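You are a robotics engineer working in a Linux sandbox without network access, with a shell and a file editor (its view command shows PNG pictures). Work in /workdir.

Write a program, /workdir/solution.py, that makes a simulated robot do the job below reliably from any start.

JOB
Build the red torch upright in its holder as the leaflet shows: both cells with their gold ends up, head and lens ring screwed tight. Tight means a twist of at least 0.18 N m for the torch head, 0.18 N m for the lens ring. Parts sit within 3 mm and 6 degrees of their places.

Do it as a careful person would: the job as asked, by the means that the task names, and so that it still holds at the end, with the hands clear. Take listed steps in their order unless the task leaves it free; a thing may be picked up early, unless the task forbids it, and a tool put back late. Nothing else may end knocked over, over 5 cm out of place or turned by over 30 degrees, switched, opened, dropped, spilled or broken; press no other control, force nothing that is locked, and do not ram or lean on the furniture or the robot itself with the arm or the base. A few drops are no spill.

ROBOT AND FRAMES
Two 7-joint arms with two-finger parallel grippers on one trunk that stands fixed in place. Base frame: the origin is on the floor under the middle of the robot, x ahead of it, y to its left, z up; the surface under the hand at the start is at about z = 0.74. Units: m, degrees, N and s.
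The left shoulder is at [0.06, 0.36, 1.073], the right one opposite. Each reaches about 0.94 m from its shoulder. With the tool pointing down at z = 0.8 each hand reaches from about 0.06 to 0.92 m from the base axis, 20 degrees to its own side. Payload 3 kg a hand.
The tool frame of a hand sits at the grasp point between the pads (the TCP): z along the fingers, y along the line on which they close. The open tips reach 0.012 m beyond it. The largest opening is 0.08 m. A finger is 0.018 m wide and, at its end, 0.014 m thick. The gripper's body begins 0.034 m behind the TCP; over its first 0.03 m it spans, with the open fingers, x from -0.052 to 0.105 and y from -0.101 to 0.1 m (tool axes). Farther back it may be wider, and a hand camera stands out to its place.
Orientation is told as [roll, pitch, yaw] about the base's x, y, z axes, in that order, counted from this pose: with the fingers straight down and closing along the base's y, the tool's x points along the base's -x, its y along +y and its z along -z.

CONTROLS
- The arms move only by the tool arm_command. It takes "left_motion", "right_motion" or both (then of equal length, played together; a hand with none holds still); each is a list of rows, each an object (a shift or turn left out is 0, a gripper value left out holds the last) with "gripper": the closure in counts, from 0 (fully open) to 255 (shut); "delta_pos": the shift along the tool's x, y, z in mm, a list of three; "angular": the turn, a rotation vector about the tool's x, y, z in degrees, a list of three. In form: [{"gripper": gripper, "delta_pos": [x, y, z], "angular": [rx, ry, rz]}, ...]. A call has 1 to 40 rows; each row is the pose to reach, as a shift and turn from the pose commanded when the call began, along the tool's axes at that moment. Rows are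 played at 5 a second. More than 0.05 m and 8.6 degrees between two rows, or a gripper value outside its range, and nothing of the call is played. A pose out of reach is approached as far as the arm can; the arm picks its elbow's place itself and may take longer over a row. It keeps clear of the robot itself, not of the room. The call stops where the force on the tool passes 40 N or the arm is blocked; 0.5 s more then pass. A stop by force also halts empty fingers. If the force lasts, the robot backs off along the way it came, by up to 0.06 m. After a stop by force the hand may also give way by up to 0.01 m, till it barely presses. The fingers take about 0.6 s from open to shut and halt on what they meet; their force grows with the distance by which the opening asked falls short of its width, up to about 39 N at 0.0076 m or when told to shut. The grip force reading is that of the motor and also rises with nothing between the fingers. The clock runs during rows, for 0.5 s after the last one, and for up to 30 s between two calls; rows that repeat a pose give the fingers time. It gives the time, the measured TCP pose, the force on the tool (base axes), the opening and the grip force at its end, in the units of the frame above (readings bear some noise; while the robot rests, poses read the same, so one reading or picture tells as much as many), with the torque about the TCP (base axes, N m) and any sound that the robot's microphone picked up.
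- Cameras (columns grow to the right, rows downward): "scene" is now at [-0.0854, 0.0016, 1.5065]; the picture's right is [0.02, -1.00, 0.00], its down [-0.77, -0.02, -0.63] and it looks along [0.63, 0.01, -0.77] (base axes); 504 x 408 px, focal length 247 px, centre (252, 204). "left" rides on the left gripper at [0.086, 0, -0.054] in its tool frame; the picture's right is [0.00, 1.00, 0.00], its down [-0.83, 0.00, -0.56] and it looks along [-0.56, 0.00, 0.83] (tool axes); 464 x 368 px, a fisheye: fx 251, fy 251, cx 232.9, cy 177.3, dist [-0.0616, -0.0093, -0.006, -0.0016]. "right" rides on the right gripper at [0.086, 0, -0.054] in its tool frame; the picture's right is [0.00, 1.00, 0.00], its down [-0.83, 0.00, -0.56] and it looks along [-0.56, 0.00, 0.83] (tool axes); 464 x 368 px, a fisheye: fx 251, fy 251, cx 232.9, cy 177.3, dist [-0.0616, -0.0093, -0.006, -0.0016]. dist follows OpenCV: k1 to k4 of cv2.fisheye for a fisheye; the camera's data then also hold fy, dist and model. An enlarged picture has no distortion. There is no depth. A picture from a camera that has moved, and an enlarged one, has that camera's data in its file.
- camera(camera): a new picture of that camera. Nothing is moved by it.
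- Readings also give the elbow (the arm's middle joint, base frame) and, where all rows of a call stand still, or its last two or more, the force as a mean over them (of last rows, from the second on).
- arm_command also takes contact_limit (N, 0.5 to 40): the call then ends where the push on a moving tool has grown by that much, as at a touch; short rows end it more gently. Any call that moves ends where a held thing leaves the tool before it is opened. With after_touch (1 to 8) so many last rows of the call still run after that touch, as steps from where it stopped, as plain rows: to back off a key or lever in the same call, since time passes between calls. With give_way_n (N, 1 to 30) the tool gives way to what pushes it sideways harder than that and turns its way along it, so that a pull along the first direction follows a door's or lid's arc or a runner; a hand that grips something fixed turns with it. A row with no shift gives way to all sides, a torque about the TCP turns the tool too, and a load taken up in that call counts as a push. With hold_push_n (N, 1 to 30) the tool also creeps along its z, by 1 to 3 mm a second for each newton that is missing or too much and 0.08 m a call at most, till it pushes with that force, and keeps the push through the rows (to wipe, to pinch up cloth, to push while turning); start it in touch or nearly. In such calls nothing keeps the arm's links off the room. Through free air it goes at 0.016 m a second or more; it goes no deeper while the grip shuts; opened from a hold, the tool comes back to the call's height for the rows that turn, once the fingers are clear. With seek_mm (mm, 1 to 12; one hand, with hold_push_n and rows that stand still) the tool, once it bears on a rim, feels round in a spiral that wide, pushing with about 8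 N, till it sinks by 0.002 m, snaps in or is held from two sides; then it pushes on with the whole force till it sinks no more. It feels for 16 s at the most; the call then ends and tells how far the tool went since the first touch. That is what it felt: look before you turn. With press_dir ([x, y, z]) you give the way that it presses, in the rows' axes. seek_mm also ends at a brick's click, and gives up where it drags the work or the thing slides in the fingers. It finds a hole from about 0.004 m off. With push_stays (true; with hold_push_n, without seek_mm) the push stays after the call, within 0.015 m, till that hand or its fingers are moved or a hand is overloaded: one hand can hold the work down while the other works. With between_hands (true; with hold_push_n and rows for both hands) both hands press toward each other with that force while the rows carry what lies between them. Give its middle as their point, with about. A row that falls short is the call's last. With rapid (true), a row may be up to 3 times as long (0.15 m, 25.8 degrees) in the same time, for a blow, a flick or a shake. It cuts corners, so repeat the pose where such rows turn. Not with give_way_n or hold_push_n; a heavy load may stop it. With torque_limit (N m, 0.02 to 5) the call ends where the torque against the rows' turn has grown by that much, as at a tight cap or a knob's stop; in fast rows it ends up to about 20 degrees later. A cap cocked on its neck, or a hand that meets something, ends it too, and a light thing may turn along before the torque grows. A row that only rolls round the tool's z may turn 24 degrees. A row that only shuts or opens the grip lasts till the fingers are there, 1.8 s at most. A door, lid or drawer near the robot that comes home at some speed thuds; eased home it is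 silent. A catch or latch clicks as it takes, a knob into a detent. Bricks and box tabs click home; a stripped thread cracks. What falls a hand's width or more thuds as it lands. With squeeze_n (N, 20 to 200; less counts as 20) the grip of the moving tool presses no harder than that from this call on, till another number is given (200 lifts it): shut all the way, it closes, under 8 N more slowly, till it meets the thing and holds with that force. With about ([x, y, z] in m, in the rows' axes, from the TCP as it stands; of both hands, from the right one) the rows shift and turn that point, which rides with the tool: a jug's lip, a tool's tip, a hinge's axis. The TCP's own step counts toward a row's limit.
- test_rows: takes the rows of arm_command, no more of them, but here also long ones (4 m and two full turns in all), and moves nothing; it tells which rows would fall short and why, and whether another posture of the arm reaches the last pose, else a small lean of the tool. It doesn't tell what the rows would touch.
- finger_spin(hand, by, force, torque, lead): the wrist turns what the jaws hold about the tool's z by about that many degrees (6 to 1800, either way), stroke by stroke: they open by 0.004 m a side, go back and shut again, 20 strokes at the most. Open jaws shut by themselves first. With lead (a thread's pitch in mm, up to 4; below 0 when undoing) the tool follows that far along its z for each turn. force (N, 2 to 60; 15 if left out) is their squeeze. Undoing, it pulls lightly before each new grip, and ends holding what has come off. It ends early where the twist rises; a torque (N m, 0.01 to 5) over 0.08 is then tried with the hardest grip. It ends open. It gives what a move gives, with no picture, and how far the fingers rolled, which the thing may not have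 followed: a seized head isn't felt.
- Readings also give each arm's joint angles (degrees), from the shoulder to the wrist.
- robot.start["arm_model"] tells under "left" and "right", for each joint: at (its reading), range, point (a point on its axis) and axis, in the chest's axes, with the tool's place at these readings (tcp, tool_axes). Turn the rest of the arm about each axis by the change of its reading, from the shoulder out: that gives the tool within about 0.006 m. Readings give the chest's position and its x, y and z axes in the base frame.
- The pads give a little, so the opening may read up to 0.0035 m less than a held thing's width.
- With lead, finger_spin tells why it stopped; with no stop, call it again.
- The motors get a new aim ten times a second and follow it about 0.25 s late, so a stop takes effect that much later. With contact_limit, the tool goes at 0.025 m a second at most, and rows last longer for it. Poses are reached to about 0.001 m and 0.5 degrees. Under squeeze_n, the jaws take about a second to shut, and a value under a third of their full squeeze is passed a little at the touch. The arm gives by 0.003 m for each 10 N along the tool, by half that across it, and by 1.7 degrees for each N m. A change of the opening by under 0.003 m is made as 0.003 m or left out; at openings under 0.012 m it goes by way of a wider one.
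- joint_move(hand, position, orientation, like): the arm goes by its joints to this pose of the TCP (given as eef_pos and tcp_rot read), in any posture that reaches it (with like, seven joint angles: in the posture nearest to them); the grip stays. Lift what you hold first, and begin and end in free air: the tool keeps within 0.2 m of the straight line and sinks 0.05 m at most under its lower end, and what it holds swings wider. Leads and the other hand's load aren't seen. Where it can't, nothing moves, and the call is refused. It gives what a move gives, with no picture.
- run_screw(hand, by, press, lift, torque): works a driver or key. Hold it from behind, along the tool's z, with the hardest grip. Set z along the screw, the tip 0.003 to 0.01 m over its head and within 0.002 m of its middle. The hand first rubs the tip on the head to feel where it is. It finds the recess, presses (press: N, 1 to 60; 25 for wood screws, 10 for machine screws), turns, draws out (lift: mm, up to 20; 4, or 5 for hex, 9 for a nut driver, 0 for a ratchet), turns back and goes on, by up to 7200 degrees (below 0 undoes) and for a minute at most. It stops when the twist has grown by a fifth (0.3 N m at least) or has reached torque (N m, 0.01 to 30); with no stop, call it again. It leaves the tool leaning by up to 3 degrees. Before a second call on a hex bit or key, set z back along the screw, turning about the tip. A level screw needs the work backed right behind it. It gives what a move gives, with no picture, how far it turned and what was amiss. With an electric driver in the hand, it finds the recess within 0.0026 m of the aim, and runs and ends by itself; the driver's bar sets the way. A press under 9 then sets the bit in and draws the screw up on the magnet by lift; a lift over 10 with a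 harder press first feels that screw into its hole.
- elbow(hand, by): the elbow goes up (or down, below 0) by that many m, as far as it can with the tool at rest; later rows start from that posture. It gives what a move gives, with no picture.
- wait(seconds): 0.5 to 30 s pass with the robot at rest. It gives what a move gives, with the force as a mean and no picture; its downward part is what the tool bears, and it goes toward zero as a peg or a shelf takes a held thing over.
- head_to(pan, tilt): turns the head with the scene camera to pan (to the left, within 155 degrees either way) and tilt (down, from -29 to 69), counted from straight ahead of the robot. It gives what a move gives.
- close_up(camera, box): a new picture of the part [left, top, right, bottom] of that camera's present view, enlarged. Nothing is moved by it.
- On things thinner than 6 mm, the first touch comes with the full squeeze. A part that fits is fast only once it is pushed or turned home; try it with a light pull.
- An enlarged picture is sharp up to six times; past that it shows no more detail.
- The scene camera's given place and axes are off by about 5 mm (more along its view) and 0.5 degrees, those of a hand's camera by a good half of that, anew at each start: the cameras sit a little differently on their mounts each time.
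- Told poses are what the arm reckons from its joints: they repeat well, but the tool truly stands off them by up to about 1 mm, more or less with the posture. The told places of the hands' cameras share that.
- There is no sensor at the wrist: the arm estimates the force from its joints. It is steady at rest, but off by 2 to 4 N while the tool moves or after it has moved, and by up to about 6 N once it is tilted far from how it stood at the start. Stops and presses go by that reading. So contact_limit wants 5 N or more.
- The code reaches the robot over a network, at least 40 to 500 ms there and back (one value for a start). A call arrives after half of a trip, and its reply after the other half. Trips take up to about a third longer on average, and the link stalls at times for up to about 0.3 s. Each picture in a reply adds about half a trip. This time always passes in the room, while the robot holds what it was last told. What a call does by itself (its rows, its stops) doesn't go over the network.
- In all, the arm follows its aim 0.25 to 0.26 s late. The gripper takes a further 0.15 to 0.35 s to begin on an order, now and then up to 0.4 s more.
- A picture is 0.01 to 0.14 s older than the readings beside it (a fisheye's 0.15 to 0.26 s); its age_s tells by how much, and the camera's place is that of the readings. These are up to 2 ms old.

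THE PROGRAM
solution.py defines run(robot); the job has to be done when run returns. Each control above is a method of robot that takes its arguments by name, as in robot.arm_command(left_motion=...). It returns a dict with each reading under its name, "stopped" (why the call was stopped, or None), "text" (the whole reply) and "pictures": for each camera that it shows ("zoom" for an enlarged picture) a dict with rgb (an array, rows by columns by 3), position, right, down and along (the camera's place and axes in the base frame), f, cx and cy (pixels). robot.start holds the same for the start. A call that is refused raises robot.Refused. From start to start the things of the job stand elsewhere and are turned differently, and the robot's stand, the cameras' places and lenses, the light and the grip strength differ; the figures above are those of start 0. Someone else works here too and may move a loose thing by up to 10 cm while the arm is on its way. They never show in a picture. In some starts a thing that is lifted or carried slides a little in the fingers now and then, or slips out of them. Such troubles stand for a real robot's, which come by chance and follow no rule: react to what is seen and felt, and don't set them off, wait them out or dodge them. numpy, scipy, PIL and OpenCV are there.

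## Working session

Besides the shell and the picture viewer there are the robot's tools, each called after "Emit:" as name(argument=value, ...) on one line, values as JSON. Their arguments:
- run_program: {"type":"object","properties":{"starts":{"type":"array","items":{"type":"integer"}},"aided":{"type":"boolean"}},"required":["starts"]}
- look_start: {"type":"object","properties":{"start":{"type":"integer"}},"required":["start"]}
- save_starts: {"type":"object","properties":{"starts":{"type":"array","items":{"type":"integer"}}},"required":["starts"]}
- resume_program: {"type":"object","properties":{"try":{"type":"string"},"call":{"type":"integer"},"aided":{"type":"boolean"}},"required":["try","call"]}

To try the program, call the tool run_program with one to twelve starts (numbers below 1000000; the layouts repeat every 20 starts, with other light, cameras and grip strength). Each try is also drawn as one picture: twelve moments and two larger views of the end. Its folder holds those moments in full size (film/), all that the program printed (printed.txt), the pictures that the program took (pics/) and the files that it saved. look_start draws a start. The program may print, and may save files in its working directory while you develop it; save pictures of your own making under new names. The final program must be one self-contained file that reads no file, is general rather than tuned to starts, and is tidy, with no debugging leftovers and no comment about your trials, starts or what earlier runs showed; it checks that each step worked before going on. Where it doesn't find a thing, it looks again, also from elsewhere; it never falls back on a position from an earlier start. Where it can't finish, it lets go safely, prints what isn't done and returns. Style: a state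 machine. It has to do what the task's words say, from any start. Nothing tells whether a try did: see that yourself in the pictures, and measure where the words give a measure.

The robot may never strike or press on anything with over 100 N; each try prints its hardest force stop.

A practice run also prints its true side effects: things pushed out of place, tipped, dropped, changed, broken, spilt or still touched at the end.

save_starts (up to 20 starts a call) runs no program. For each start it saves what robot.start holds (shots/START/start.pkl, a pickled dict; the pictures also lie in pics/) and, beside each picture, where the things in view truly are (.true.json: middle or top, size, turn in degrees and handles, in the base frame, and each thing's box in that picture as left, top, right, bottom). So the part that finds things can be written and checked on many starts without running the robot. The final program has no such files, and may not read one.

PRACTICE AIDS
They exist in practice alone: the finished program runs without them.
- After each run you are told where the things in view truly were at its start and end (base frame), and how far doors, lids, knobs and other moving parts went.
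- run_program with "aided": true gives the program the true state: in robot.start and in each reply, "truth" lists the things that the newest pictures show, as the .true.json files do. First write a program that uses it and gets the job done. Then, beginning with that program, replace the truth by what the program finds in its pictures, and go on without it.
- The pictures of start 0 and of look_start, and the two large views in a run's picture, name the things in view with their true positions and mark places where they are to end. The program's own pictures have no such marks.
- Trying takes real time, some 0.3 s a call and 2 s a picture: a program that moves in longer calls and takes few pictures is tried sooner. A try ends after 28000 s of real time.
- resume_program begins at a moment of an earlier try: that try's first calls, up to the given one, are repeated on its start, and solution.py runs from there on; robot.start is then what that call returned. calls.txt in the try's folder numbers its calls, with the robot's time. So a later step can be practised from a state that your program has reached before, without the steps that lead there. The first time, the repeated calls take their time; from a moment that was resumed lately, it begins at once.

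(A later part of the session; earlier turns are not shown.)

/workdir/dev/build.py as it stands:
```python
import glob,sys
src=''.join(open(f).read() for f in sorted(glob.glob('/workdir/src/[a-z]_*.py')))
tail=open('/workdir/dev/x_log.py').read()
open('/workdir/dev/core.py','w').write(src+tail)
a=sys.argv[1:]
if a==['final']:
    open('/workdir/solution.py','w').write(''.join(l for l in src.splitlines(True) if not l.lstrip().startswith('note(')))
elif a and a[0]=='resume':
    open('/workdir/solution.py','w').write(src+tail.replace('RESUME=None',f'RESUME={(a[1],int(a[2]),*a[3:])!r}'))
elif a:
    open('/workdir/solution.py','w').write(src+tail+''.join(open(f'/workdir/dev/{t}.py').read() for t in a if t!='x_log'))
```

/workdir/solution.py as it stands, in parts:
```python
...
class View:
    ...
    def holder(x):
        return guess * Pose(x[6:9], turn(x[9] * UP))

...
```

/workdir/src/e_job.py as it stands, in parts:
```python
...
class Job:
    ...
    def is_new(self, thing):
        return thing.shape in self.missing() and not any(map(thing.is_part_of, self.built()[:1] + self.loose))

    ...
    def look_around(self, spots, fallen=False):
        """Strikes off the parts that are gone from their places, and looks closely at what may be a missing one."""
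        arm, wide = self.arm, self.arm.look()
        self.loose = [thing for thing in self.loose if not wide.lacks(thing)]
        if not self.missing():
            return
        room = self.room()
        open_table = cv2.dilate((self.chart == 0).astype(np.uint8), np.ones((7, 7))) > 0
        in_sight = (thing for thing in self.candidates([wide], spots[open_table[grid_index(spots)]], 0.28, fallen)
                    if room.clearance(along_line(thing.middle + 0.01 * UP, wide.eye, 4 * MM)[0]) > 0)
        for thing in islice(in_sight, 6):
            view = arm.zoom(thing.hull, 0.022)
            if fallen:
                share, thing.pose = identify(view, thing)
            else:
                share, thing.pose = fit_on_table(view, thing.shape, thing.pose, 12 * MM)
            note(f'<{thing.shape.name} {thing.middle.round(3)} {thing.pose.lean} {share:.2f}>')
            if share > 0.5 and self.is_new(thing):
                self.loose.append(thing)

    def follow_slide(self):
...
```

```bash
cd /workdir && sed -n 202,627p src/e_job.py
```

```text
        self.loose.append(self.part)
        arm.grip(arm.gap + PLAY)
        arm.move(arm.stance.shifted(0.06 * UP), 0.02)
        return True

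    # -- Choosing stances ---------------------------------------------------------------------

    def grasps(self, part, yaws):
        """Stances that take the part across its diameter. One that lies may also be met askew, or by its ends."""
        if part.upright:
            return [Stance(part.pose.along(self.step.grip), *turned) for turned in product(yaws, range(-40, 41, 10))]
        stances = []
        for yaw in yaws:
            points = [part.pose.along(part.shape.heel) + shift * about_z(yaw) @ AHEAD for shift in (0, -6 * MM)]
            if part.lying:
                yaw += wrap(bearing(part.pose.axis) - yaw, 10)
                points = [part.pose.along(height) for height in {part.shape.heel, part.shape.waist}]
                if abs(wrap(yaw - bearing(part.pose.axis), 180)) > 45:
                    points = [np.r_[part.middle[:2], part.hull[:, 2].max() - 9 * MM]]
            for point, tilt in product(points, (-45, -35, *range(-25, 30, 5), 35, 45)):
                stance = Stance(point, yaw, tilt)
                stance = stance.shifted(-3 * MM * stance.pose.axis)
                most = max(2 * MM, TABLE_Z + 0.018 - stance.at[2])
                stances.append(stance.shifted(np.clip(0.5 * MM - stance.above_table(), 0, most) * UP))
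        return [stance for stance in stances if stance.above_table() > 0 and part.opening(stance) < FULL_GAP]

    def hover(self, part, stance):
        return stance.at_height(max(part.hull[:, 2].max() + 0.04, TABLE_Z + 0.08))

    def grasp_options(self, arm, part):
        """The cost and stance of each way in which the arm can take the part and go on with it."""
        room, with_part, beside_torch = self.room(part), self.room(), Room(self.chart, set(self.loose) - {part})
        ahead, onward = bearing(part.middle - arm.shoulder), {}
        for stance in self.grasps(part, ahead + arm.side * np.arange(-180, 91, 10)):
            spare = min(arm.spare_reach(stance), arm.spare_reach(self.hover(part, stance)))
            clearance = room.around(arm, stance, part.opening(stance)) if spare > 0 else 0
            if clearance < MM or with_part.clearance(stance.pose(HAND_BODY)) == 0:
                continue
            held = part.held_in(stance)
            grasp = *held.at.round(3), *held.axis.round(2)
            if grasp not in onward:
                onward[grasp] = self.placings(arm, held, beside_torch) if part.upright else self.turnings(held)
            if not onward[grasp]:
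                continue
            if part.upright:
                cost = min(cost + abs(stance.yaw - yaw) / 600 for cost, yaw in onward[grasp])
                cost += (0.1 + abs(stance.tilt) / 60) * (stance.tilt != 0) * (2 if self.step.thread else 1)
            else:
                cost = 1 + onward[grasp][0][0] + abs(stance.tilt) / 150 + abs(stance.yaw - ahead) / 900
                cost += (part.skew(stance) / 20) ** 2 + room.elbow_risk(arm, stance)
            yield cost + abs(stance.pose.axes[:, 1] @ part.pose.axis) + risk(clearance, spare), stance

    def best_grasp(self, parts):
        """The cost, arm, part and stance of the best way to take one of the parts."""
        options = [(cost + 0.15 * (arm is not self.arm) + 0.3 * np.linalg.norm(part.middle - arm.shoulder),
                    arm, part, stance)
                   for part in parts for arm in self.arms for cost, stance in self.grasp_options(arm, part)]
        return min(options, key=score, default=(np.inf, None, None, None))

    def hemmed_in(self):
        """A part of a later step that can be taken now, but hardly once the torch has grown; with that step."""
        for part in self.loose:
            if part.shape is not self.shape and np.linalg.norm(part.middle - self.holder.at) < 0.2:
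                now, later = copy(self), copy(self)
                later.index = LAST_STEP[part.shape]
                later.loose = [thing for thing in self.loose if LAST_STEP[thing.shape] >= later.index]
                now.step = later.step = STEPS[later.index]
                cost = later.best_grasp([part])[0]
                if cost > 1.3 and now.best_grasp([part])[0] < min(cost - 0.6, 2):
                    return [part], now.step
        return None

    def neighbours(self, parts):
        """The other parts that may be in the way of a hand at these, the nearest first."""
        others = [(min(np.linalg.norm(thing.middle - part.middle) for part in parts), thing)
                  for thing in self.loose if thing not in parts]
        return [thing for distance, thing in sorted(others, key=score) if distance < 0.15]

    def placing(self, arm, held, height, yaw):
        """The stance that holds the part upright on the torch's axis with its underside at that height."""
        stance = Stance(np.zeros(3), yaw, np.degrees(np.arctan2(held.axis[0], -held.axis[2])))
        return stance.shifted(arm.holder.along(height) - stance.pose(held.at))

    def keyed_yaw(self, arm, held, yaw):
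        """The yaw nearest to the given one at which the held part fits the holder."""
        if self.shape is not BARREL:
            return yaw
        flat = (self.placing(arm, held, 0, yaw).pose * held).axes[:, 0]
        return yaw + wrap(bearing(arm.holder.axes[:, 0]) - bearing(flat), 60)

    def placings(self, arm, held, room):
        """The cost and yaw of each way to bring the held part to the torch."""
        step, options = self.step, []
        ahead = bearing(arm.holder.at - arm.shoulder)
        for yaw in {round(self.keyed_yaw(arm, held, ahead + arm.side * a), 3) for a in range(-180, 91, 15)}:
            low = self.placing(arm, held, max(step.seat, step.mouth - 0.03), yaw)
            high = self.placing(arm, held, step.mouth + 0.02, yaw)
            spare = min(arm.spare_reach(low), arm.spare_reach(high))
            clearance = room.around(arm, low, self.opening) if spare > 0 else 0
            if clearance > 4 * MM:
                options.append((risk(clearance, spare) + abs(yaw - ahead) / 900, yaw))
        return options

    def turnings(self, held):
        """The cost and a stance for each tilt at which the held part can be set on the table, the best first.

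        The best one leaves it nearest to upright, with the least to fall when the fingers open.
        """
        shape, options = self.shape, []
        for tilt in range(-44, 91, 2):
            tool = Stance(np.zeros(3), 0, tilt).pose
            stance = Stance((TABLE_Z - (tool * held)(shape.hull())[:, 2].min()) * UP, 0, tilt)
            short = max(MM - stance.above_table(), 0)
            if short < 10 * MM:
                lean = (tool * held).lean
                fall = shape.rise[lean] - shape.rise[shape.settles(lean)] + short
                worst = lean + int(1.5 * short / MM) + np.arange(2, 20, 2)
                outcome = np.mean([shape.settles(error) for error in np.minimum(worst, 180)])
                cost = outcome / 20 + fall / (10 * MM) + abs(tilt) / 150
                options.append((cost, stance.shifted(short * UP)))
        return sorted(options, key=score)

    def best_setting(self):
        """The best stance in which to set the held part down on open table; failing that, where it was taken."""
        arm, room, start = self.arm, Room(self.chart, self.built(len(STEPS)) + self.loose), self.arm.stance
        spots = GRID[::8, ::8].reshape(-1, 3)
        free = np.minimum(cv2.distanceTransform((self.chart == 0).astype(np.uint8), cv2.DIST_L2, 5) * CELL_SIZE,
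                          room.space[0])[grid_index(spots)]
        costs = 6 * np.exp(-free / 0.03) + np.linalg.norm((spots - start.at)[:, :2], axis=1)
        costs += 4 * np.maximum(np.linalg.norm((spots - arm.shoulder)[:, :2], axis=1) - 0.6, 0)
        turnings = self.turnings(self.held)
        options = []
        for (turn_cost, turning), spot, yaw in product(turnings[:2] + turnings[3::5], np.argsort(costs)[:30],
                                                       range(-180, 91, 30)):
            if options and turn_cost + costs[spot] > min(options, key=score)[0]:
                continue
            ahead = bearing(spots[spot] - arm.shoulder)
            stance = Stance(np.zeros(3), ahead + arm.side * yaw, turning.tilt)
            part = Thing(self.shape, self.shape.settled(stance.pose * self.held))
            stance = stance.shifted(spots[spot] - part.middle).at_height(turning.at[2])
            spare = min(arm.spare_reach(stance), arm.spare_reach(stance.shifted(0.08 * UP)))
            clearance = room.around(arm, stance, self.opening, self.held(self.shape.hull())) if spare > 0 else 0
            way = (between.shifted(0.08 * UP) for between in start.toward(stance, 0.1, 25))
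            if clearance > 0.012 and all(arm.spare_reach(between) > -0.01 for between in way):
                askew = abs(wrap(bearing(-part.pose.axis) - ahead + 90 * arm.side)) / 100 if part.lying else 0
                cost = turn_cost + costs[spot] + askew + abs(stance.yaw - start.yaw) / 900
                options.append((cost + risk(clearance / 2, spare) + room.elbow_risk(arm, stance), stance))
        return min(options, key=score, default=(0, self.goal))[1]

    # -- States -------------------------------------------------------------------------------

    def survey(self):
        """Looks over the table with both hands, from one place after another, until all is found."""
        self.views = [(arm, arm.view(self.robot.start['pictures'][arm.hand])) for arm in self.arms]
        for x, y, tilt in SURVEY_VIEWS:
            paths = []
            for arm in self.arms:
                start = arm.stance
                raised = start.at_height(max(start.at[2], 1.06))
                paths.append(start.toward(raised)
                             + raised.toward(Stance(np.array([x, y * arm.side, 1.10]), -90 * arm.side, tilt)))
            count = max(map(len, paths)) + 2
            reply = self.robot.arm_command(**{f'{arm.hand}_motion': arm.rows((path + path[-1:] * count)[:count])
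                                              for arm, path in zip(self.arms, paths)})
            for arm in self.arms:
                arm.reply = reply
                self.views.append((arm, arm.look()))
            views = [view for _, view in self.views]
            self.holder = self.holder or self.find_holder(views)
            if self.holder is None:
                continue
            for thing in islice(self.candidates(views, WORK_AREA, 0.35), 14):
                share, pose = fit_on_table(self.survey_zoom(thing), thing.shape, thing.pose, 12 * MM)
                note(f'{thing.shape.name[:4]} {share:.2f}')
                if share > 0.45:
                    self.loose.append(Thing(thing.shape, pose))
            if not self.missing():
                break
        if self.holder is None:
            self.trouble = 'the holder was not found'
            return State.GIVE_UP
        for thing in self.candidates(views, WORK_AREA, 0.45):
            self.loose.append(thing)
        self.chart = chart(views, self.built() + self.loose)
        return State.CALIBRATE

    def calibrate(self):
        """Learns from views of the empty holder how each camera sits, and where the holder is for its arm."""
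        barrels = [thing for thing in self.loose if thing.shape is BARREL] or self.built()
        for arm in sorted(self.arms, key=lambda arm: -np.linalg.norm(arm.shoulder - barrels[0].middle)):
            self.use(arm)
            room, views = self.room(), []
            ahead = bearing(self.holder.at - arm.shoulder)
            for height, yaw in HOLDER_VIEWS:
                stance = arm.within_reach(Stance(self.holder.along(height), ahead + arm.side * yaw))
                while room.around(arm, stance, FULL_GAP) < MARGIN + 5 * MM and stance.at[2] < CEILING:
                    stance = stance.shifted(0.01 * UP)
                self.travel(stance)
                views.append(arm.zoom(self.holder.along(0.02), 0.065))
                result = calibrate(views, self.holder) if len(views) > 3 else None
                if result and result[2] < 0.8:
                    arm.mount, arm.holder = result[:2]
                    note(f'res {result[2]:.2f} views {len(views)}')
                    break
            else:
                self.trouble = f'the {arm.hand} camera could not be matched to the holder'
                return State.GIVE_UP
        for arm, view in self.views:
            view.remount(arm.mount)
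        views = [view for _, view in self.views]
        self.holder = self.arm.holder
        for thing in self.loose:
            for _, pose in search(views, thing.shape, thing.pose.at + plane(AHEAD, LEFT, 10 * MM, 2 * MM))[:1]:
                thing.pose = pose
        self.chart = chart(views, self.built() + self.loose)
        return State.PLAN

    def search(self):
        """Looks for the part of this step again, from one place after another, however it may have come to rest."""
        last = self.part.middle if self.part else self.holder.at
        around = [self.holder.at + [x, y, 0] for y in (0.25, -0.22) for x in (-0.1, 0.08)]
        for place in [last] + sorted(around, key=lambda place: np.linalg.norm(place - last)) + [self.holder.at]:
            arm = self.arm if self.arm.side * place[1] > -0.12 else next(a for a in self.arms if a is not self.arm)
            self.use(arm)
            yaw = np.clip(arm.side * arm.stance.yaw, -120, 40) * arm.side
            self.travel(arm.within_reach(Stance(np.array([max(place[0], 0.55), place[1], 1.03]), yaw, 10)), FULL_GAP)
            self.loose, self.part = [thing for thing in self.loose if thing is not self.part], None
            self.look_around(WORK_AREA, fallen=True)
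            if self.shape not in self.missing():
                break
        if any(thing.shape is self.shape for thing in self.loose):
            return State.PLAN
        self.trouble = f'the {self.shape.name} was not found'
        return State.GIVE_UP

    def plan(self):
        """Chooses the part, the arm and the grasp that leave the most room at both ends of the way."""
        self.step = STEPS[self.index]
        if not self.may_try_again():
            return State.GIVE_UP
        parts = [thing for thing in self.loose if thing.shape is self.shape]
        if not parts:
            return State.SEARCH
        parts, self.step = self.tries < 5 and self.hemmed_in() or (parts, self.step)
        _, arm, self.part, self.goal = self.best_grasp(parts)
        for neighbour in self.neighbours(parts) if arm is None else ():
            self.step = STEPS[LAST_STEP[neighbour.shape]]
            _, arm, self.part, self.goal = self.best_grasp([neighbour])
            if arm is not None:
                break
        if arm is None:
            self.trouble = f'there is no room to take the {self.shape.name}'
            return State.GIVE_UP
        self.use(arm)
        return State.APPROACH

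    def approach(self):
        """Goes above the part and measures where it is now."""
        arm, part = self.arm, self.part
        self.travel(self.hover(part, self.goal), part.opening(self.goal))
        before, expected = set(self.loose), part.pose
        self.look_around(WORK_AREA[np.linalg.norm(WORK_AREA - part.middle, axis=1) < 0.2])
        if set(self.loose) != before:
            return State.PLAN
        undisturbed = part.upright and self.tries == 1
        view = arm.zoom(part.hull, 0.014 if undisturbed else 0.02)
        share, pose = fit_on_table(view, part.shape, expected, 20 * MM) if undisturbed else identify(view, part)
        note(f'share {share:.2f} moved {np.linalg.norm(pose.at - expected.at) * 1e3:.1f} lean {pose.lean}')
        if share < 0.45:
            return State.SEARCH
        part.pose = pose
        height = (self.goal.at - expected.at) @ expected.axis
        self.goal = self.goal.shifted((pose.along(height) - expected.along(height)) * [1, 1, 0])
        as_planned = pose.axis @ expected.axis > 0.995 and arm.spare_reach(self.goal) > -5 * MM
        return State.GRASP if as_planned and self.room(part).around(arm, self.goal, arm.gap) > 0 else State.PLAN

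    def grasp(self):
        """Goes down round the part, takes it and measures how it sits between the fingers."""
        arm, part = self.arm, self.part
        above, opening = self.hover(part, self.goal), arm.gap
        lined_up = above.shifted(-0.012 * UP)
        if not arm.follow(arm.stance.toward(lined_up, 0.005) + lined_up.toward(self.goal, 0.005), contact_limit=TOUCH):
            arm.grip(0, squeeze_n=SQUEEZE)
            if self.holds() and (not part.upright or abs(arm.gap + PLAY - self.opening) < 4 * MM):
                view = arm.zoom(part.hull, 0.008)
                self.held = part.held_in(arm.stance)
                share, pose = fit_resting(view, part.shape, view.tool * self.held)
                if share > 0.3:
                    self.held = view.tool.inverse() * pose
                self.last_fit = fit_in_hand(view, part.shape, self.held)
                self.loose = [thing for thing in self.loose if thing is not part]
                return State.CARRY if part.upright and not (self.early or self.on_torch(part)) else State.SET_DOWN
            arm.grip(opening)
        arm.move(arm.stance.at_height(above.at[2]), 0.02)
        return State.CHECK if self.on_torch(part) else State.SEARCH

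    def set_down(self):
        """Turns a fallen part toward upright, moves a hemmed-in one into the open, or lets go to take it afresh."""
        return State.PLAN if self.put_down() else self.lost()

    def carry(self):
        """Brings the part above the torch."""
        arm = self.arm
        options = self.placings(arm, self.held, Room(self.chart, self.loose))
        if not options:
            return State.SET_DOWN
        _, yaw = min((cost + abs(yaw - arm.stance.yaw) / 600, yaw) for cost, yaw in options)
        self.travel(self.placing(arm, self.held, self.step.mouth + 0.025, yaw))
        return State.INSERT if self.holds() else self.lost()

    def insert(self):
        """Lowers the part into its place until it is felt or found to be there; where it catches, tries close by."""
        arm, step, yaw = self.arm, self.step, self.arm.stance.yaw
        for dx, dy, twist in NUDGES:
            self.follow_slide()
            yaw = self.keyed_yaw(arm, self.held, yaw)
            depth = step.seat
            if step.sunk:
                tips = self.placing(arm, self.held, 0, yaw).pose(finger_blocks(0)[0])[:, 2].min() - TABLE_Z
                depth = max(depth, step.mouth + 1.5 * MM - tips)
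            entry, end = (self.placing(arm, self.held, height, yaw + twist).shifted(np.array([dx, dy, 0]) * MM)
                          for height in (step.mouth + 6 * MM, depth if depth > step.seat else depth - 3 * MM))
            arm.follow(arm.stance.toward(entry, 0.005) + entry.toward(end, 0.004), contact_limit=TOUCH)
            if not self.holds():
                return self.lost()
            if (arm.tool * self.held).at[2] - TABLE_Z < depth + 2.5 * MM:
                note(f'z {((arm.tool * self.held).at[2] - TABLE_Z) * 1e3:.1f}')
                self.held = None
                if step.thread:
                    return State.SCREW
                arm.grip(self.opening)
                self.done = True
                return State.CHECK
            arm.move(self.placing(arm, self.held, step.mouth + 0.015, yaw), 0.01)
            if not self.holds():
                return self.lost()
        return State.SET_DOWN

    def screw(self):
        """Turns the seated part until it is tight, with the hand in line with the torch."""
        arm, height = self.arm, self.step.seat + self.step.grip
        off = (arm.tool.at - arm.holder.along(height)) * [1, 1, 0.25]
        if abs(arm.stance.tilt) > 1.5 or np.linalg.norm(off) > 1.2 * MM:
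            arm.grip(self.opening)
            arm.move(arm.stance.at_height(TABLE_Z + height + 0.045), 0.02)
            stances = {a: Stance(a.holder.along(height), bearing(a.holder.at - a.shoulder)) for a in self.arms}
            arm = max(stances, key=lambda a: min(a.spare_reach(stances[a]), 0.02) + 0.005 * (a is self.arm))
            self.use(arm)
            self.travel(stances[arm].shifted(0.045 * UP), self.opening)
            arm.move(stances[arm], 0.005, contact_limit=TOUCH)
        for _ in range(3):
            arm.reply = self.robot.finger_spin(hand=arm.hand, by=1300, torque=TIGHT_TWIST, lead=PITCH_MM)
            self.done = 'rose to the torque' in arm.reply['text']
            if self.done:
                break
        return State.CHECK

    def check(self):
        """Lifts the hand off and looks whether the part sits where it should; if it isn't seen, from another side."""
        arm, step = self.arm, self.step
        outer = STEPS[0] if step.shape is CELL else step
        expected = Pose(arm.holder.along(outer.home))
        top = expected.along(outer.shape.height)
        above = arm.stance.at_height(max(top[2] + 0.045, arm.tool.at[2] + (0 if self.done else 0.025)))
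        turned = replace(above, yaw=above.yaw + np.copysign(50, bearing(top - arm.shoulder) - above.yaw))
        for stance in (above, turned.shifted(0.015 * UP)):
            arm.move(stance, 0.02)
            view = arm.zoom(top - 0.005 * UP, 0.04)
            share, pose = fit_in_torch(view, outer, expected)
            if share > 0.45:
                break
        off = pose.along(outer.shape.height) - top
        note(f'share {share:.2f} off {(off * 1e3).round(1)} tilt {np.degrees(pose.axis[:2]).round(1)}')
        done, self.done = self.done, False
        in_line = share > 0.45 and np.hypot(*off[:2]) < 3 * MM and pose.lean < 5
        if step.shape is CELL:
            upper_end = view.project(arm.holder.along(STEPS[2].home + CELL.height) + plane(AHEAD, LEFT, 3 * MM))
            if view.sample(view.image, upper_end).max(axis=1).mean() > 0.8:
                return self.advance(3)
            if done and self.index == 1:
                return self.advance(2)
        elif in_line and abs(off[2]) < 2.5 * MM and (done or not step.thread):
            return self.advance(self.index + 1)
        if not self.may_try_again():
            return State.GIVE_UP
        return State.SCREW if in_line and step.thread and off[2] < step.thread + 2.5 * MM else State.RETRIEVE

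    def retrieve(self):
        """Goes for a part that has caught in the mouth. If there is none, it must have fallen off."""
        arm, step = self.arm, self.step
        upright = Thing(step.shape, Pose(arm.holder.along(step.mouth)))
        share, pose = fit_caught(arm.zoom(upright.hull, 0.01 + step.shape.height / 4), step, arm.holder)
        note(f'share {share:.2f} at {(pose.at - arm.holder.at).round(3)} lean {pose.lean}')
        part = Thing(step.shape, pose)
        options = list(self.grasp_options(arm, part)) if share > 0.4 else []
        if not options:
            return State.SEARCH
        self.part, (_, self.goal) = part, min(options, key=score)
        self.loose.append(part)
        self.travel(self.hover(part, self.goal), part.opening(self.goal))
        self.loose.remove(part)
        return State.GRASP

    def finish(self):
        self.park(self.arm)
        print('The torch is built.')
        return State.END

    def give_up(self):
        """Tells what is left, sets down what the hand holds and takes the hand away."""
        print(f'Not done: {self.trouble}. Left to do: ' + ', '.join(step.shape.name for step in STEPS[self.index:]))
        if self.held is None or not self.put_down():
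            self.held = None
            self.arm.grip(max(self.arm.gap, self.opening))
        if self.chart is not None:
            self.park(self.arm)
        return State.END


def risk(clearance, spare_reach):
    """A cost that grows steeply as the room round the hand or the reach of the arm runs out."""
    return 3 * np.exp(-clearance / (6 * MM)) + 0.6 * np.exp(-spare_reach / (15 * MM))


def run(robot):
    Job(robot).run()
```

```bash
cd /workdir && cp -r src src_034 && python3 - <<'EOF'
p='src/e_job.py'
s=open(p).read()
old="""            if share > 0.5 and self.is_new(thing):
                self.loose.append(thing)
"""
new="""            by_holder = np.linalg.norm((thing.middle - self.holder.at)[:2]) < 0.055    # its corners resemble a cell
            if share > (0.7 if by_holder else 0.5) and self.is_new(thing):
                self.loose.append(thing)
"""
assert s.count(old)==1
open(p,'w').write(s.replace(old,new))
EOF
python3 dev/build.py final && python3 dev/lint.py; wc -l solution.py; grep -n "note(\|open(\|pickle\|truth\|dbg" solution.py; python3 -c "import ast;ast.parse(open('solution.py').read());import solution;print('ok')"; sed -n 1,140p solution.py
```

```text
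unused local holder_edges eye 709
unused def survey 1453
unused def plan 1535
unused def approach 1556
unused def set_down 1595
unused def carry 1599
unused def insert 1609
unused def screw 1636
unused def check 1655
unused def retrieve 1684
unused def finish 1699
unused def give_up 1704
undefined set()
lines 1721 long []
["        print('The torch is built.')", "        print(f'Not done: {self.trouble}. Left to do: ' + ', '.join(step.shape.name for step in STEPS[self.index:]))"]
1721 solution.py
ok
"""Builds the red torch upright in its holder, as a state machine.

Lengths are in metres and angles in degrees, in the robot's base frame, unless a name says otherwise.
"""
from collections import Counter
from copy import copy
from dataclasses import dataclass, field, replace
from enum import Enum, auto
from functools import lru_cache
from itertools import islice, product

import cv2
import numpy as np
from scipy.spatial.transform import Rotation

MM = 0.001
AHEAD, LEFT, UP = np.eye(3)
TABLE_Z = 0.74


# ---------------------------------------------------------------------------------------------
# Geometry
# ---------------------------------------------------------------------------------------------

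def unit(v):
    return v / (np.linalg.norm(v, axis=-1, keepdims=True) + 1e-12)


def square_to(v, axis):
    """The direction of that part of v which is square to a unit axis."""
    return unit(v - v @ axis * axis)


def turn(rotvec):
    """Rotation matrix of a rotation vector in radians."""
    return cv2.Rodrigues(np.asarray(rotvec, float))[0]


def about_z(degrees):
    return turn(np.radians(degrees) * UP)


def wrap(angle, period=360.0):
    return (angle + period / 2) % period - period / 2


def bearing(v):
    return np.degrees(np.arctan2(v[1], v[0]))


def score(item):
    """The key of pairs that begin with a rating."""
    return item[0]


@dataclass
class Pose:
    """A rigid frame. For a part: the middle of its underside, with z along its axis."""
    at: np.ndarray
    axes: np.ndarray = field(default_factory=lambda: np.eye(3))

    @property
    def axis(self):
        return self.axes[:, 2]

    def __call__(self, points):
        return np.asarray(points) @ self.axes.T + self.at

    def __mul__(self, other):
        return Pose(self(other.at), self.axes @ other.axes)

    def inverse(self):
        return Pose(-self.at @ self.axes, self.axes.T)

    @property
    def lean(self):
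        """The angle of its axis from upright, in whole degrees."""
        return int(round(np.degrees(np.arccos(np.clip(self.axis[2], -1, 1)))))

    def along(self, height):
        return self.at + height * self.axis


def least_squares(residuals, x, scale, sigma, steps=3):
    """Robust Gauss-Newton fit; sigma is the spread of a prior that draws x toward zero."""
    x = np.array(x, float)
    for _ in range(steps):
        r = residuals(x)
        jacobian = np.array([(residuals(x + 1e-6 * e) - r) / 1e-6 for e in np.eye(len(x))]).T
        weighted = jacobian / ((1 + (r / scale) ** 2) ** 2 * scale ** 2)[:, None]
        x -= np.linalg.solve(weighted.T @ jacobian + np.diag(sigma ** -2.0), weighted.T @ r + x / sigma ** 2)
    return x


# ---------------------------------------------------------------------------------------------
# The things of the job
# ---------------------------------------------------------------------------------------------

TABLE, RED, GOLD, BLUE, BLACK, LIGHT, CHROME, MIRROR = range(8)
NOTHING = -1


class Shape:
    """A turned part. Its profile lists (radius mm, height mm, colour up to the next point)."""

    def __init__(self, name, profile, waist=0, heel=None, surround=5 * MM, dim_within=2 * MM):
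        self.name = name
        self.waist = waist * MM                 # the height on it at which it is taken when it lies
        self.heel = (heel or waist) * MM        # another such height, at its lower end
        self.surround = surround                # how far out from its outline the table shows
        self.dim_within = dim_within            # edges within this radius are too faint to be of use
        self.points = np.array([p[:2] for p in profile], float) * MM
        self.colours = np.array([p[2] for p in profile[:-1]])
        self.radius, self.height = self.points.max(axis=0)
        leans = np.radians(np.arange(181))
        self.rise = ((self.points - [0, self.height / 2]) @ [np.sin(leans), -np.cos(leans)]).max(axis=0)
        self.rests = sorted({self.settles(lean) for lean in range(181)})

    def settles(self, lean):
        """The lean from upright at which it comes to rest from a given one; rise is its middle's height."""
        lower = min((lean, max(lean - 1, 0), min(lean + 1, 180)), key=self.rise.__getitem__)
        return lean if lower == lean else self.settles(lower)

    @lru_cache(maxsize=None)
    def width(self, height):
        return 2 * (1 - self.cast(AHEAD + height * UP, -AHEAD[None])[0][0])

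    def resting(self, spot, lean, heading=0.0):
        """Its pose with the middle above a spot of the table, leaning toward a heading."""
        axes = about_z(heading) @ turn(np.radians(lean) * LEFT)
        return Pose(np.r_[spot[:2], TABLE_Z + self.rise[lean]] - self.height / 2 * axes[:, 2], axes)

    def settled(self, pose):
        """The pose in which it comes to rest when it is let go on the table."""
        lean, heading = pose.lean, bearing(pose.axis)
        rest = self.settles(lean)
        roll = np.radians(self.rise[lean:rest].sum() - self.rise[rest:lean].sum())
        return self.resting(pose.along(self.height / 2) + roll * about_z(heading) @ AHEAD, rest, heading)

    @lru_cache(maxsize=None)
```

```bash
cd /workdir && sed -n 700,730p solution.py
```

```text
    heights = np.linspace(max(step.seat, step.mouth - 0.02), step.mouth, 3)
    slants = [np.eye(3)] + [about_z(heading) @ turn(np.radians(lean) * LEFT)
                            for lean in (7, 14, 21) for heading in range(0, 360, 20)]
    poses = [Pose(holder.along(height), axes) for height in heights for axes in slants]
    share, pose = fit_askew(view, step.shape, poses)
    colours, _ = view.match(step.shape, pose.along(step.shape.height / 2)[None], pose.axis[None], on_table=False)
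    return share * (colours[0] > 0.25), pose


def holder_edges(eye):
    """The top faces of the holder's six walls and its two bolts. Two of the walls face along x."""
    inner, top, lip, outer, half = 17.8 * MM, 34 * MM, 32 * MM, 26.1 * MM, 11.6 * MM
    wall = [([outer, -half, top], [outer, half, top]), ([inner, 0.577 * inner, lip], [inner, -0.577 * inner, lip]),
            ([outer, half, top], [21 * MM, half, top]), ([21 * MM, -half, top], [outer, -half, top])]
    lines = [along_line(about_z(a) @ start, about_z(a) @ end, 1.5 * MM) for a in range(0, 360, 60)
             for start, end in wall]
    a = np.linspace(0, 2 * np.pi, 20, endpoint=False)
    for y in (-57 * MM, 57 * MM):
        lines.append((np.c_[4.6 * MM * np.cos(a), y + 4.6 * MM * np.sin(a), 0 * a + 6 * MM],
                      np.c_[-np.sin(a), np.cos(a), 0 * a]))
    points, tangents = (np.vstack(part) for part in zip(*lines))
    return Edges(points, tangents, np.tile([LIGHT, NOTHING], (len(points), 1)))


def fit_holder(view, guess, yaws=range(-90, 90, 6)):
    edges, shifts = holder_edges(None), plane(AHEAD, LEFT, 14 * MM)
    _, pose = max((best_shifts(view, edges, Pose(guess.at, about_z(yaw)), shifts)[0] for yaw in yaws), key=score)
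    return fit_pose(view, holder_edges, pose, pose, np.array([5 * MM] * 3 + [0.01, 0.01, 0.1]))


def calibrate(views, guess):
```

Emit:
run_program(starts=[76,77,78,79,80,81,82,83,84,85,86,87])

```text
start 76: the program ran to its end; ended at 457 s after 171 calls; force stops 0; side effects: none; picture: runs/035_start76/film.png
truly, at the start (base frame, m): torch barrel middle [0.711, 0.227, 0.808], turned -41.0 degrees; round cell middle [0.622, 0.235, 0.765], turned 106.0 degrees; round cell middle [0.794, 0.027, 0.765], turned -83.0 degrees; lamp insert middle [0.57, 0.359, 0.75], turned 80.0 degrees; mirror cup middle [0.515, -0.073, 0.758], turned 159.0 degrees; torch head middle [0.516, 0.049, 0.765], turned 52.0 degrees; lens ring middle [0.669, -0.129, 0.749], turned 44.0 degrees; lantern globe middle [0.59, -0.325, 0.782], turned -90.0 degrees; lantern hood middle [0.74, -0.36, 0.763], turned -90.0 degrees; diffuser middle [0.58, -0.43, 0.775], turned -90.0 degrees; thumb nut middle [0.55, -0.52, 0.748], turned -90.0 degrees; lantern base middle [0.68, -0.55, 0.815], turned -90.0 degrees
truly, at the end (base frame, m): torch barrel middle [0.68, 0.03, 0.818], turned -30.0 degrees; lamp insert middle [0.68, 0.03, 0.889], turned 82.0 degrees; mirror cup middle [0.68, 0.03, 0.917], turned 150.0 degrees; torch head middle [0.68, 0.03, 0.901], turned 48.0 degrees; lens ring middle [0.68, 0.03, 0.929], turned 29.0 degrees; lantern globe middle [0.59, -0.325, 0.782], turned -90.0 degrees; diffuser middle [0.58, -0.43, 0.775], turned -90.0 degrees; lantern hood middle [0.74, -0.36, 0.763], turned -90.0 degrees; thumb nut middle [0.55, -0.52, 0.748], turned -90.0 degrees; lantern base middle [0.68, -0.55, 0.815], turned -90.0 degrees; thumb nut middle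 [0.55, -0.58, 0.748], turned -90.0 degrees
The torch is built.

start 77: the program ran to its end; ended at 531 s after 164 calls; force stops 0; side effects: none; picture: runs/035_start77/film.png
truly, at the start (base frame, m): torch barrel middle [0.842, 0.067, 0.808], turned -169.0 degrees; round cell middle [0.78, 0.052, 0.765], turned 126.0 degrees; round cell middle [0.704, -0.18, 0.765], turned 49.0 degrees; lamp insert middle [0.612, -0.06, 0.75], turned 166.0 degrees; mirror cup middle [0.704, 0.068, 0.758], turned 98.0 degrees; torch head middle [0.608, -0.184, 0.765], turned -34.0 degrees; lens ring middle [0.617, -0.327, 0.749], turned 177.0 degrees; lantern globe middle [0.64, -0.425, 0.782], turned -90.0 degrees; diffuser middle [0.63, -0.53, 0.775], turned -90.0 degrees
truly, at the end (base frame, m): torch barrel middle [0.73, -0.07, 0.818], turned 150.0 degrees; round cell middle [0.73, -0.07, 0.853], turned 129.0 degrees; lamp insert middle [0.731, -0.07, 0.889], turned 172.0 degrees; mirror cup middle [0.73, -0.07, 0.917], turned 90.0 degrees; torch head middle [0.73, -0.07, 0.901], turned -57.0 degrees; lens ring middle [0.73, -0.07, 0.929], turned 153.0 degrees; lantern globe middle [0.64, -0.425, 0.782], turned -90.0 degrees; diffuser middle [0.63, -0.53, 0.775], turned -90.0 degrees; lantern hood middle [0.79, -0.46, 0.763], turned -90.0 degrees; thumb nut middle [0.6, -0.62, 0.748], turned -90.0 degrees
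The torch is built.

start 78: the program ran to its end; ended at 439 s after 165 calls; force stops 0; side effects: none; picture: runs/035_start78/film.png
truly, at the start (base frame, m): torch barrel middle [0.578, -0.205, 0.808], turned -17.0 degrees; round cell middle [0.625, 0.084, 0.765], turned -3.0 degrees; round cell middle [0.49, 0.12, 0.765], turned 90.0 degrees; lamp insert middle [0.76, 0.103, 0.75], turned -114.0 degrees; mirror cup middle [0.675, -0.27, 0.758], turned 171.0 degrees; torch head middle [0.758, 0.028, 0.765], turned -30.0 degrees; lens ring middle [0.573, -0.311, 0.749], turned 126.0 degrees; lantern globe middle [0.59, -0.425, 0.782], turned -90.0 degrees; diffuser middle [0.58, -0.53, 0.775], turned -90.0 degrees
truly, at the end (base frame, m): torch barrel middle [0.68, -0.07, 0.818], turned -29.0 degrees; mirror cup middle [0.68, -0.07, 0.917], turned 161.0 degrees; torch head middle [0.68, -0.07, 0.901], turned -44.0 degrees; lens ring middle [0.68, -0.07, 0.929], turned 122.0 degrees; lantern globe middle [0.59, -0.425, 0.782], turned -90.0 degrees; diffuser middle [0.58, -0.53, 0.775], turned -90.0 degrees; lantern hood middle [0.74, -0.46, 0.763], turned -90.0 degrees; leaflet middle [0.918, -0.178, 0.873], turned -92.0 degrees; thumb nut middle [0.55, -0.62, 0.748], turned -90.0 degrees; lantern base middle [0.68, -0.65, 0.815], turned -90.0 degrees
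The torch is built.

start 79: the program ran to its end; ended at 454 s after 151 calls; force stops 0; side effects: none; picture: runs/035_start79/film.png
truly, at the start (base frame, m): torch barrel middle [0.534, 0.118, 0.808], turned -45.0 degrees; round cell middle [0.605, 0.215, 0.765], turned 72.0 degrees; round cell middle [0.396, 0.061, 0.765], turned -25.0 degrees; lamp insert middle [0.737, 0.223, 0.75], turned -145.0 degrees; mirror cup middle [0.686, 0.008, 0.758], turned -148.0 degrees; torch head middle [0.678, 0.133, 0.765], turned -9.0 degrees; lens ring middle [0.492, -0.069, 0.749], turned -133.0 degrees; lantern globe middle [0.49, -0.375, 0.782], turned -90.0 degrees; lantern hood middle [0.64, -0.41, 0.763], turned -90.0 degrees; diffuser middle [0.48, -0.48, 0.775], turned -90.0 degrees; leaflet middle [0.883, -0.05, 0.873], turned -101.0 degrees
truly, at the end (base frame, m): torch barrel middle [0.58, -0.02, 0.818], turned -29.0 degrees; mirror cup middle [0.58, -0.02, 0.917], turned -148.0 degrees; torch head middle [0.58, -0.02, 0.901], turned -19.0 degrees; lens ring middle [0.58, -0.02, 0.929], turned -151.0 degrees; lantern globe middle [0.49, -0.375, 0.782], turned -90.0 degrees; lantern hood middle [0.64, -0.41, 0.763], turned -90.0 degrees; diffuser middle [0.48, -0.48, 0.775], turned -90.0 degrees; lantern base middle [0.58, -0.6, 0.815], turned -90.0 degrees; thumb nut middle [0.45, -0.57, 0.748], turned -90.0 degrees; leaflet middle [0.849, -0.6, 0.873], turned -90.0 degrees
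The torch is built.

start 80: the program ran to its end; ended at 579 s after 190 calls; force stops 0; side effects: none; picture: runs/035_start80/film.png
truly, at the start (base frame, m): torch barrel middle [0.634, 0.269, 0.808], turned -122.0 degrees; round cell middle [0.476, -0.089, 0.765], turned -83.0 degrees; round cell middle [0.517, 0.31, 0.765], turned 32.0 degrees; lamp insert middle [0.56, 0.157, 0.75], turned 143.0 degrees; mirror cup middle [0.513, 0.041, 0.758], turned -2.0 degrees; torch head middle [0.569, -0.206, 0.765], turned -101.0 degrees; lens ring middle [0.563, -0.098, 0.749], turned -133.0 degrees; lantern globe middle [0.54, -0.325, 0.782], turned -90.0 degrees; leaflet middle [0.806, -0.037, 0.873], turned -99.0 degrees; diffuser middle [0.53, -0.43, 0.775], turned -90.0 degrees; lantern hood middle [0.69, -0.36, 0.763], turned -90.0 degrees
truly, at the end (base frame, m): torch barrel middle [0.63, 0.03, 0.818], turned -150.0 degrees; lamp insert middle [0.631, 0.03, 0.889], turned 148.0 degrees; mirror cup middle [0.63, 0.03, 0.917], turned -1.0 degrees; torch head middle [0.63, 0.03, 0.901], turned -107.0 degrees; lens ring middle [0.63, 0.03, 0.929], turned -145.0 degrees; lantern globe middle [0.54, -0.325, 0.782], turned -90.0 degrees; diffuser middle [0.53, -0.43, 0.775], turned -90.0 degrees; lantern hood middle [0.69, -0.36, 0.763], turned -90.0 degrees; lantern base middle [0.63, -0.55, 0.815], turned -90.0 degrees; thumb nut middle [0.5, -0.52, 0.748], turned -90.0 degrees; thumb nut middle [0.5, -0.58, 0.748], turned -90.0 degrees; leaflet middle [0.899, -0.55, 0.873], turned -90.0 degrees; leaflet middle [0.806, -0.037, 0.873], turned -99.0 degrees
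The torch is built.

start 81: the program ran to its end; ended at 487 s after 171 calls; force stops 0; side effects: none; picture: runs/035_start81/film.png
truly, at the start (base frame, m): torch barrel middle [0.499, -0.051, 0.808], turned -113.0 degrees; round cell middle [0.629, 0.114, 0.765], turned -12.0 degrees; round cell middle [0.695, -0.108, 0.765], turned 158.0 degrees; lamp insert middle [0.711, 0.133, 0.75], turned 90.0 degrees; mirror cup middle [0.682, 0.034, 0.758], turned -135.0 degrees; torch head middle [0.444, -0.223, 0.765], turned 7.0 degrees; lens ring middle [0.568, -0.128, 0.749], turned 21.0 degrees; lantern globe middle [0.54, -0.375, 0.782], turned -90.0 degrees; diffuser middle [0.53, -0.48, 0.775], turned -90.0 degrees; lantern hood middle [0.69, -0.41, 0.763], turned -90.0 degrees; lantern base middle [0.63, -0.6, 0.815], turned -90.0 degrees; thumb nut middle [0.5, -0.57, 0.748], turned -90.0 degrees; thumb nut middle [0.5, -0.63, 0.748], turned -90.0 degrees
truly, at the end (base frame, m): torch barrel middle [0.63, -0.02, 0.818], turned -90.0 degrees; lamp insert middle [0.631, -0.02, 0.889], turned 86.0 degrees; mirror cup middle [0.63, -0.02, 0.917], turned 135.0 degrees; torch head middle [0.63, -0.02, 0.901], turned -13.0 degrees; lens ring middle [0.63, -0.02, 0.929], turned 5.0 degrees; lantern globe middle [0.54, -0.375, 0.782], turned -90.0 degrees; diffuser middle [0.53, -0.48, 0.775], turned -90.0 degrees; lantern hood middle [0.69, -0.41, 0.763], turned -90.0 degrees; lantern base middle [0.63, -0.6, 0.815], turned -90.0 degrees; thumb nut middle [0.5, -0.57, 0.748], turned -90.0 degrees; thumb nut middle [0.5, -0.63, 0.748], turned -90.0 degrees
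The torch is built.

start 82: the program ran to its end; ended at 468 s after 156 calls; force stops 0; side effects: none; picture: runs/035_start82/film.png
truly, at the start (base frame, m): torch barrel middle [0.408, 0.288, 0.808], turned 126.0 degrees; round cell middle [0.42, -0.046, 0.765], turned 15.0 degrees; round cell middle [0.584, 0.188, 0.765], turned -160.0 degrees; lamp insert middle [0.383, 0.042, 0.75], turned -66.0 degrees; mirror cup middle [0.487, 0.089, 0.758], turned -31.0 degrees; torch head middle [0.566, -0.14, 0.765], turned 84.0 degrees; lens ring middle [0.57, -0.055, 0.749], turned 35.0 degrees; lantern globe middle [0.44, -0.325, 0.782], turned -90.0 degrees
truly, at the end (base frame, m): torch barrel middle [0.53, 0.03, 0.818], turned 90.0 degrees; mirror cup middle [0.53, 0.03, 0.917], turned -26.0 degrees; torch head middle [0.53, 0.03, 0.901], turned 62.0 degrees; lens ring middle [0.53, 0.03, 0.929], turned 20.0 degrees; lantern hood middle [0.59, -0.36, 0.763], turned -90.0 degrees; lantern globe middle [0.44, -0.325, 0.782], turned -90.0 degrees; diffuser middle [0.43, -0.43, 0.775], turned -90.0 degrees; leaflet middle [0.799, -0.55, 0.873], turned -90.0 degrees; lantern base middle [0.53, -0.55, 0.815], turned -90.0 degrees; thumb nut middle [0.4, -0.52, 0.748], turned -90.0 degrees; leaflet middle [0.801, 0.058, 0.873], turned -105.0 degrees
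The torch is built.

start 83: the program ran to its end; ended at 472 s after 157 calls; force stops 0; side effects: none; picture: runs/035_start83/film.png
truly, at the start (base frame, m): torch barrel middle [0.456, 0.117, 0.808], turned 114.0 degrees; round cell middle [0.512, 0.058, 0.765], turned -5.0 degrees; round cell middle [0.708, 0.075, 0.765], turned -151.0 degrees; lamp insert middle [0.588, -0.15, 0.75], turned -111.0 degrees; mirror cup middle [0.747, -0.248, 0.758], turned -161.0 degrees; torch head middle [0.727, -0.115, 0.765], turned -168.0 degrees; lens ring middle [0.481, -0.25, 0.749], turned -114.0 degrees; lantern globe middle [0.54, -0.375, 0.782], turned -90.0 degrees; diffuser middle [0.53, -0.48, 0.775], turned -90.0 degrees; lantern hood middle [0.69, -0.41, 0.763], turned -90.0 degrees; leaflet middle [0.932, -0.034, 0.873], turned -92.0 degrees
truly, at the end (base frame, m): torch barrel middle [0.63, -0.02, 0.818], turned 91.0 degrees; round cell middle [0.63, -0.019, 0.853], turned -157.0 degrees; lamp insert middle [0.631, -0.02, 0.889], turned -115.0 degrees; mirror cup middle [0.63, -0.02, 0.917], turned -163.0 degrees; torch head middle [0.63, -0.02, 0.901], turned 179.0 degrees; lens ring middle [0.63, -0.02, 0.929], turned -122.0 degrees; lantern globe middle [0.54, -0.375, 0.782], turned -90.0 degrees; diffuser middle [0.53, -0.48, 0.775], turned -90.0 degrees; lantern hood middle [0.69, -0.41, 0.763], turned -90.0 degrees; lantern base middle [0.63, -0.6, 0.815], turned -90.0 degrees; thumb nut middle [0.5, -0.57, 0.748], turned -90.0 degrees; thumb nut middle [0.5, -0.63, 0.748], turned -90.0 degrees
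The torch is built.

start 84: the program ran to its end; ended at 504 s after 163 calls; force stops 0; side effects: none; picture: runs/035_start84/film.png
truly, at the start (base frame, m): torch barrel middle [0.692, -0.141, 0.808], turned -76.0 degrees; round cell middle [0.67, 0.195, 0.765], turned 37.0 degrees; round cell middle [0.657, 0.013, 0.765], turned 148.0 degrees; lamp insert middle [0.463, -0.025, 0.75], turned -6.0 degrees; mirror cup middle [0.666, -0.27, 0.758], turned 162.0 degrees; torch head middle [0.545, -0.229, 0.765], turned -31.0 degrees; lens ring middle [0.39, -0.148, 0.749], turned -156.0 degrees; lantern globe middle [0.49, -0.425, 0.782], turned -90.0 degrees; lantern hood middle [0.64, -0.46, 0.763], turned -90.0 degrees; diffuser middle [0.48, -0.53, 0.775], turned -90.0 degrees; lantern base middle [0.58, -0.65, 0.815], turned -90.0 degrees; thumb nut middle [0.45, -0.62, 0.748], turned -90.0 degrees; leaflet middle [0.874, -0.081, 0.873], turned -91.0 degrees; thumb nut middle [0.45, -0.68, 0.748], turned -90.0 degrees; leaflet middle [0.849, -0.65, 0.873], turned -90.0 degrees
truly, at the end (base frame, m): torch barrel middle [0.58, -0.07, 0.818], turned -92.0 degrees; mirror cup middle [0.581, -0.07, 0.917], turned 161.0 degrees; torch head middle [0.58, -0.07, 0.901], turned -46.0 degrees; lens ring middle [0.58, -0.07, 0.929], turned -168.0 degrees; lantern globe middle [0.49, -0.425, 0.782], turned -90.0 degrees; lantern hood middle [0.64, -0.46, 0.763], turned -90.0 degrees; diffuser middle [0.48, -0.53, 0.775], turned -90.0 degrees; lantern base middle [0.58, -0.65, 0.815], turned -90.0 degrees
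The torch is built.

start 85: the program ran to its end; ended at 553 s after 207 calls; force stops 0; side effects: none; picture: runs/035_start85/film.png
truly, at the start (base frame, m): torch barrel middle [0.621, 0.164, 0.808], turned -156.0 degrees; round cell middle [0.642, 0.084, 0.765], turned -39.0 degrees; round cell middle [0.471, 0.039, 0.765], turned 96.0 degrees; lamp insert middle [0.465, 0.179, 0.75], turned -6.0 degrees; mirror cup middle [0.557, -0.089, 0.758], turned 125.0 degrees; torch head middle [0.734, -0.285, 0.765], turned 162.0 degrees; lens ring middle [0.504, -0.207, 0.749], turned 109.0 degrees; lantern globe middle [0.49, -0.375, 0.782], turned -90.0 degrees; lantern hood middle [0.64, -0.41, 0.763], turned -90.0 degrees; diffuser middle [0.48, -0.48, 0.775], turned -90.0 degrees; leaflet middle [0.829, 0.019, 0.873], turned -84.0 degrees; lantern base middle [0.58, -0.6, 0.815], turned -90.0 degrees; thumb nut middle [0.45, -0.57, 0.748], turned -90.0 degrees; leaflet middle [0.849, -0.6, 0.873], turned -90.0 degrees
truly, at the end (base frame, m): torch barrel middle [0.58, -0.02, 0.818], turned -152.0 degrees; lamp insert middle [0.58, -0.02, 0.889], turned -11.0 degrees; mirror cup middle [0.58, -0.02, 0.917], turned 122.0 degrees; torch head middle [0.58, -0.02, 0.901], turned 159.0 degrees; lens ring middle [0.58, -0.02, 0.929], turned -27.0 degrees; lantern globe middle [0.49, -0.375, 0.782], turned -90.0 degrees; lantern hood middle [0.64, -0.41, 0.763], turned -90.0 degrees; diffuser middle [0.48, -0.48, 0.775], turned -90.0 degrees; lantern base middle [0.58, -0.6, 0.815], turned -90.0 degrees; thumb nut middle [0.45, -0.57, 0.748], turned -90.0 degrees; leaflet middle [0.849, -0.6, 0.873], turned -90.0 degrees
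The torch is built.

start 86: the program ran to its end; ended at 639 s after 257 calls; force stops 0; side effects: none; picture: runs/035_start86/film.png
truly, at the start (base frame, m): torch barrel middle [0.62, 0.134, 0.808], turned -80.0 degrees; round cell middle [0.556, 0.221, 0.765], turned -166.0 degrees; round cell middle [0.797, 0.295, 0.765], turned 27.0 degrees; lamp insert middle [0.799, -0.074, 0.75], turned -67.0 degrees; mirror cup middle [0.716, 0.178, 0.758], turned -13.0 degrees; torch head middle [0.601, -0.123, 0.765], turned -147.0 degrees; lens ring middle [0.66, -0.217, 0.749], turned -164.0 degrees; lantern globe middle [0.64, -0.325, 0.782], turned -90.0 degrees; diffuser middle [0.63, -0.43, 0.775], turned -90.0 degrees; lantern hood middle [0.79, -0.36, 0.763], turned -90.0 degrees; thumb nut middle [0.6, -0.52, 0.748], turned -90.0 degrees
truly, at the end (base frame, m): torch barrel middle [0.73, 0.03, 0.818], turned -89.0 degrees; mirror cup middle [0.73, 0.03, 0.917], turned -7.0 degrees; torch head middle [0.73, 0.03, 0.901], turned -166.0 degrees; lens ring middle [0.73, 0.03, 0.929], turned -167.0 degrees; lantern globe middle [0.64, -0.325, 0.782], turned -90.0 degrees; diffuser middle [0.63, -0.43, 0.775], turned -90.0 degrees; thumb nut middle [0.6, -0.52, 0.748], turned -90.0 degrees; lantern hood middle [0.79, -0.36, 0.763], turned -90.0 degrees; lantern base middle [0.73, -0.55, 0.815], turned -90.0 degrees; thumb nut middle [0.6, -0.58, 0.748], turned -90.0 degrees
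The torch is built.

start 87: the program ran to its end; ended at 462 s after 153 calls; force stops 0; side effects: none; picture: runs/035_start87/film.png
truly, at the start (base frame, m): torch barrel middle [0.68, 0.045, 0.808], turned 169.0 degrees; round cell middle [0.775, 0.057, 0.765], turned 178.0 degrees; round cell middle [0.745, 0.25, 0.765], turned 21.0 degrees; lamp insert middle [0.614, 0.111, 0.75], turned -24.0 degrees; mirror cup middle [0.513, -0.247, 0.758], turned 48.0 degrees; torch head middle [0.677, -0.195, 0.765], turned -134.0 degrees; lens ring middle [0.592, -0.127, 0.749], turned 72.0 degrees; lantern globe middle [0.59, -0.425, 0.782], turned -90.0 degrees; diffuser middle [0.58, -0.53, 0.775], turned -90.0 degrees; lantern hood middle [0.74, -0.46, 0.763], turned -90.0 degrees; thumb nut middle [0.55, -0.62, 0.748], turned -90.0 degrees; lantern base middle [0.68, -0.65, 0.815], turned -90.0 degrees; thumb nut middle [0.55, -0.68, 0.748], turned -90.0 degrees; leaflet middle [0.942, 0.013, 0.873], turned -84.0 degrees
truly, at the end (base frame, m): torch barrel middle [0.68, -0.07, 0.818], turned 150.0 degrees; lamp insert middle [0.68, -0.07, 0.889], turned -24.0 degrees; mirror cup middle [0.68, -0.07, 0.917], turned 32.0 degrees; torch head middle [0.68, -0.07, 0.901], turned -162.0 degrees; lens ring middle [0.68, -0.07, 0.929], turned 61.0 degrees; lantern globe middle [0.59, -0.425, 0.782], turned -90.0 degrees; diffuser middle [0.58, -0.53, 0.775], turned -90.0 degrees; lantern hood middle [0.74, -0.46, 0.763], turned -90.0 degrees; thumb nut middle [0.55, -0.62, 0.748], turned -90.0 degrees; lantern base middle [0.68, -0.65, 0.815], turned -90.0 degrees
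The torch is built.
```

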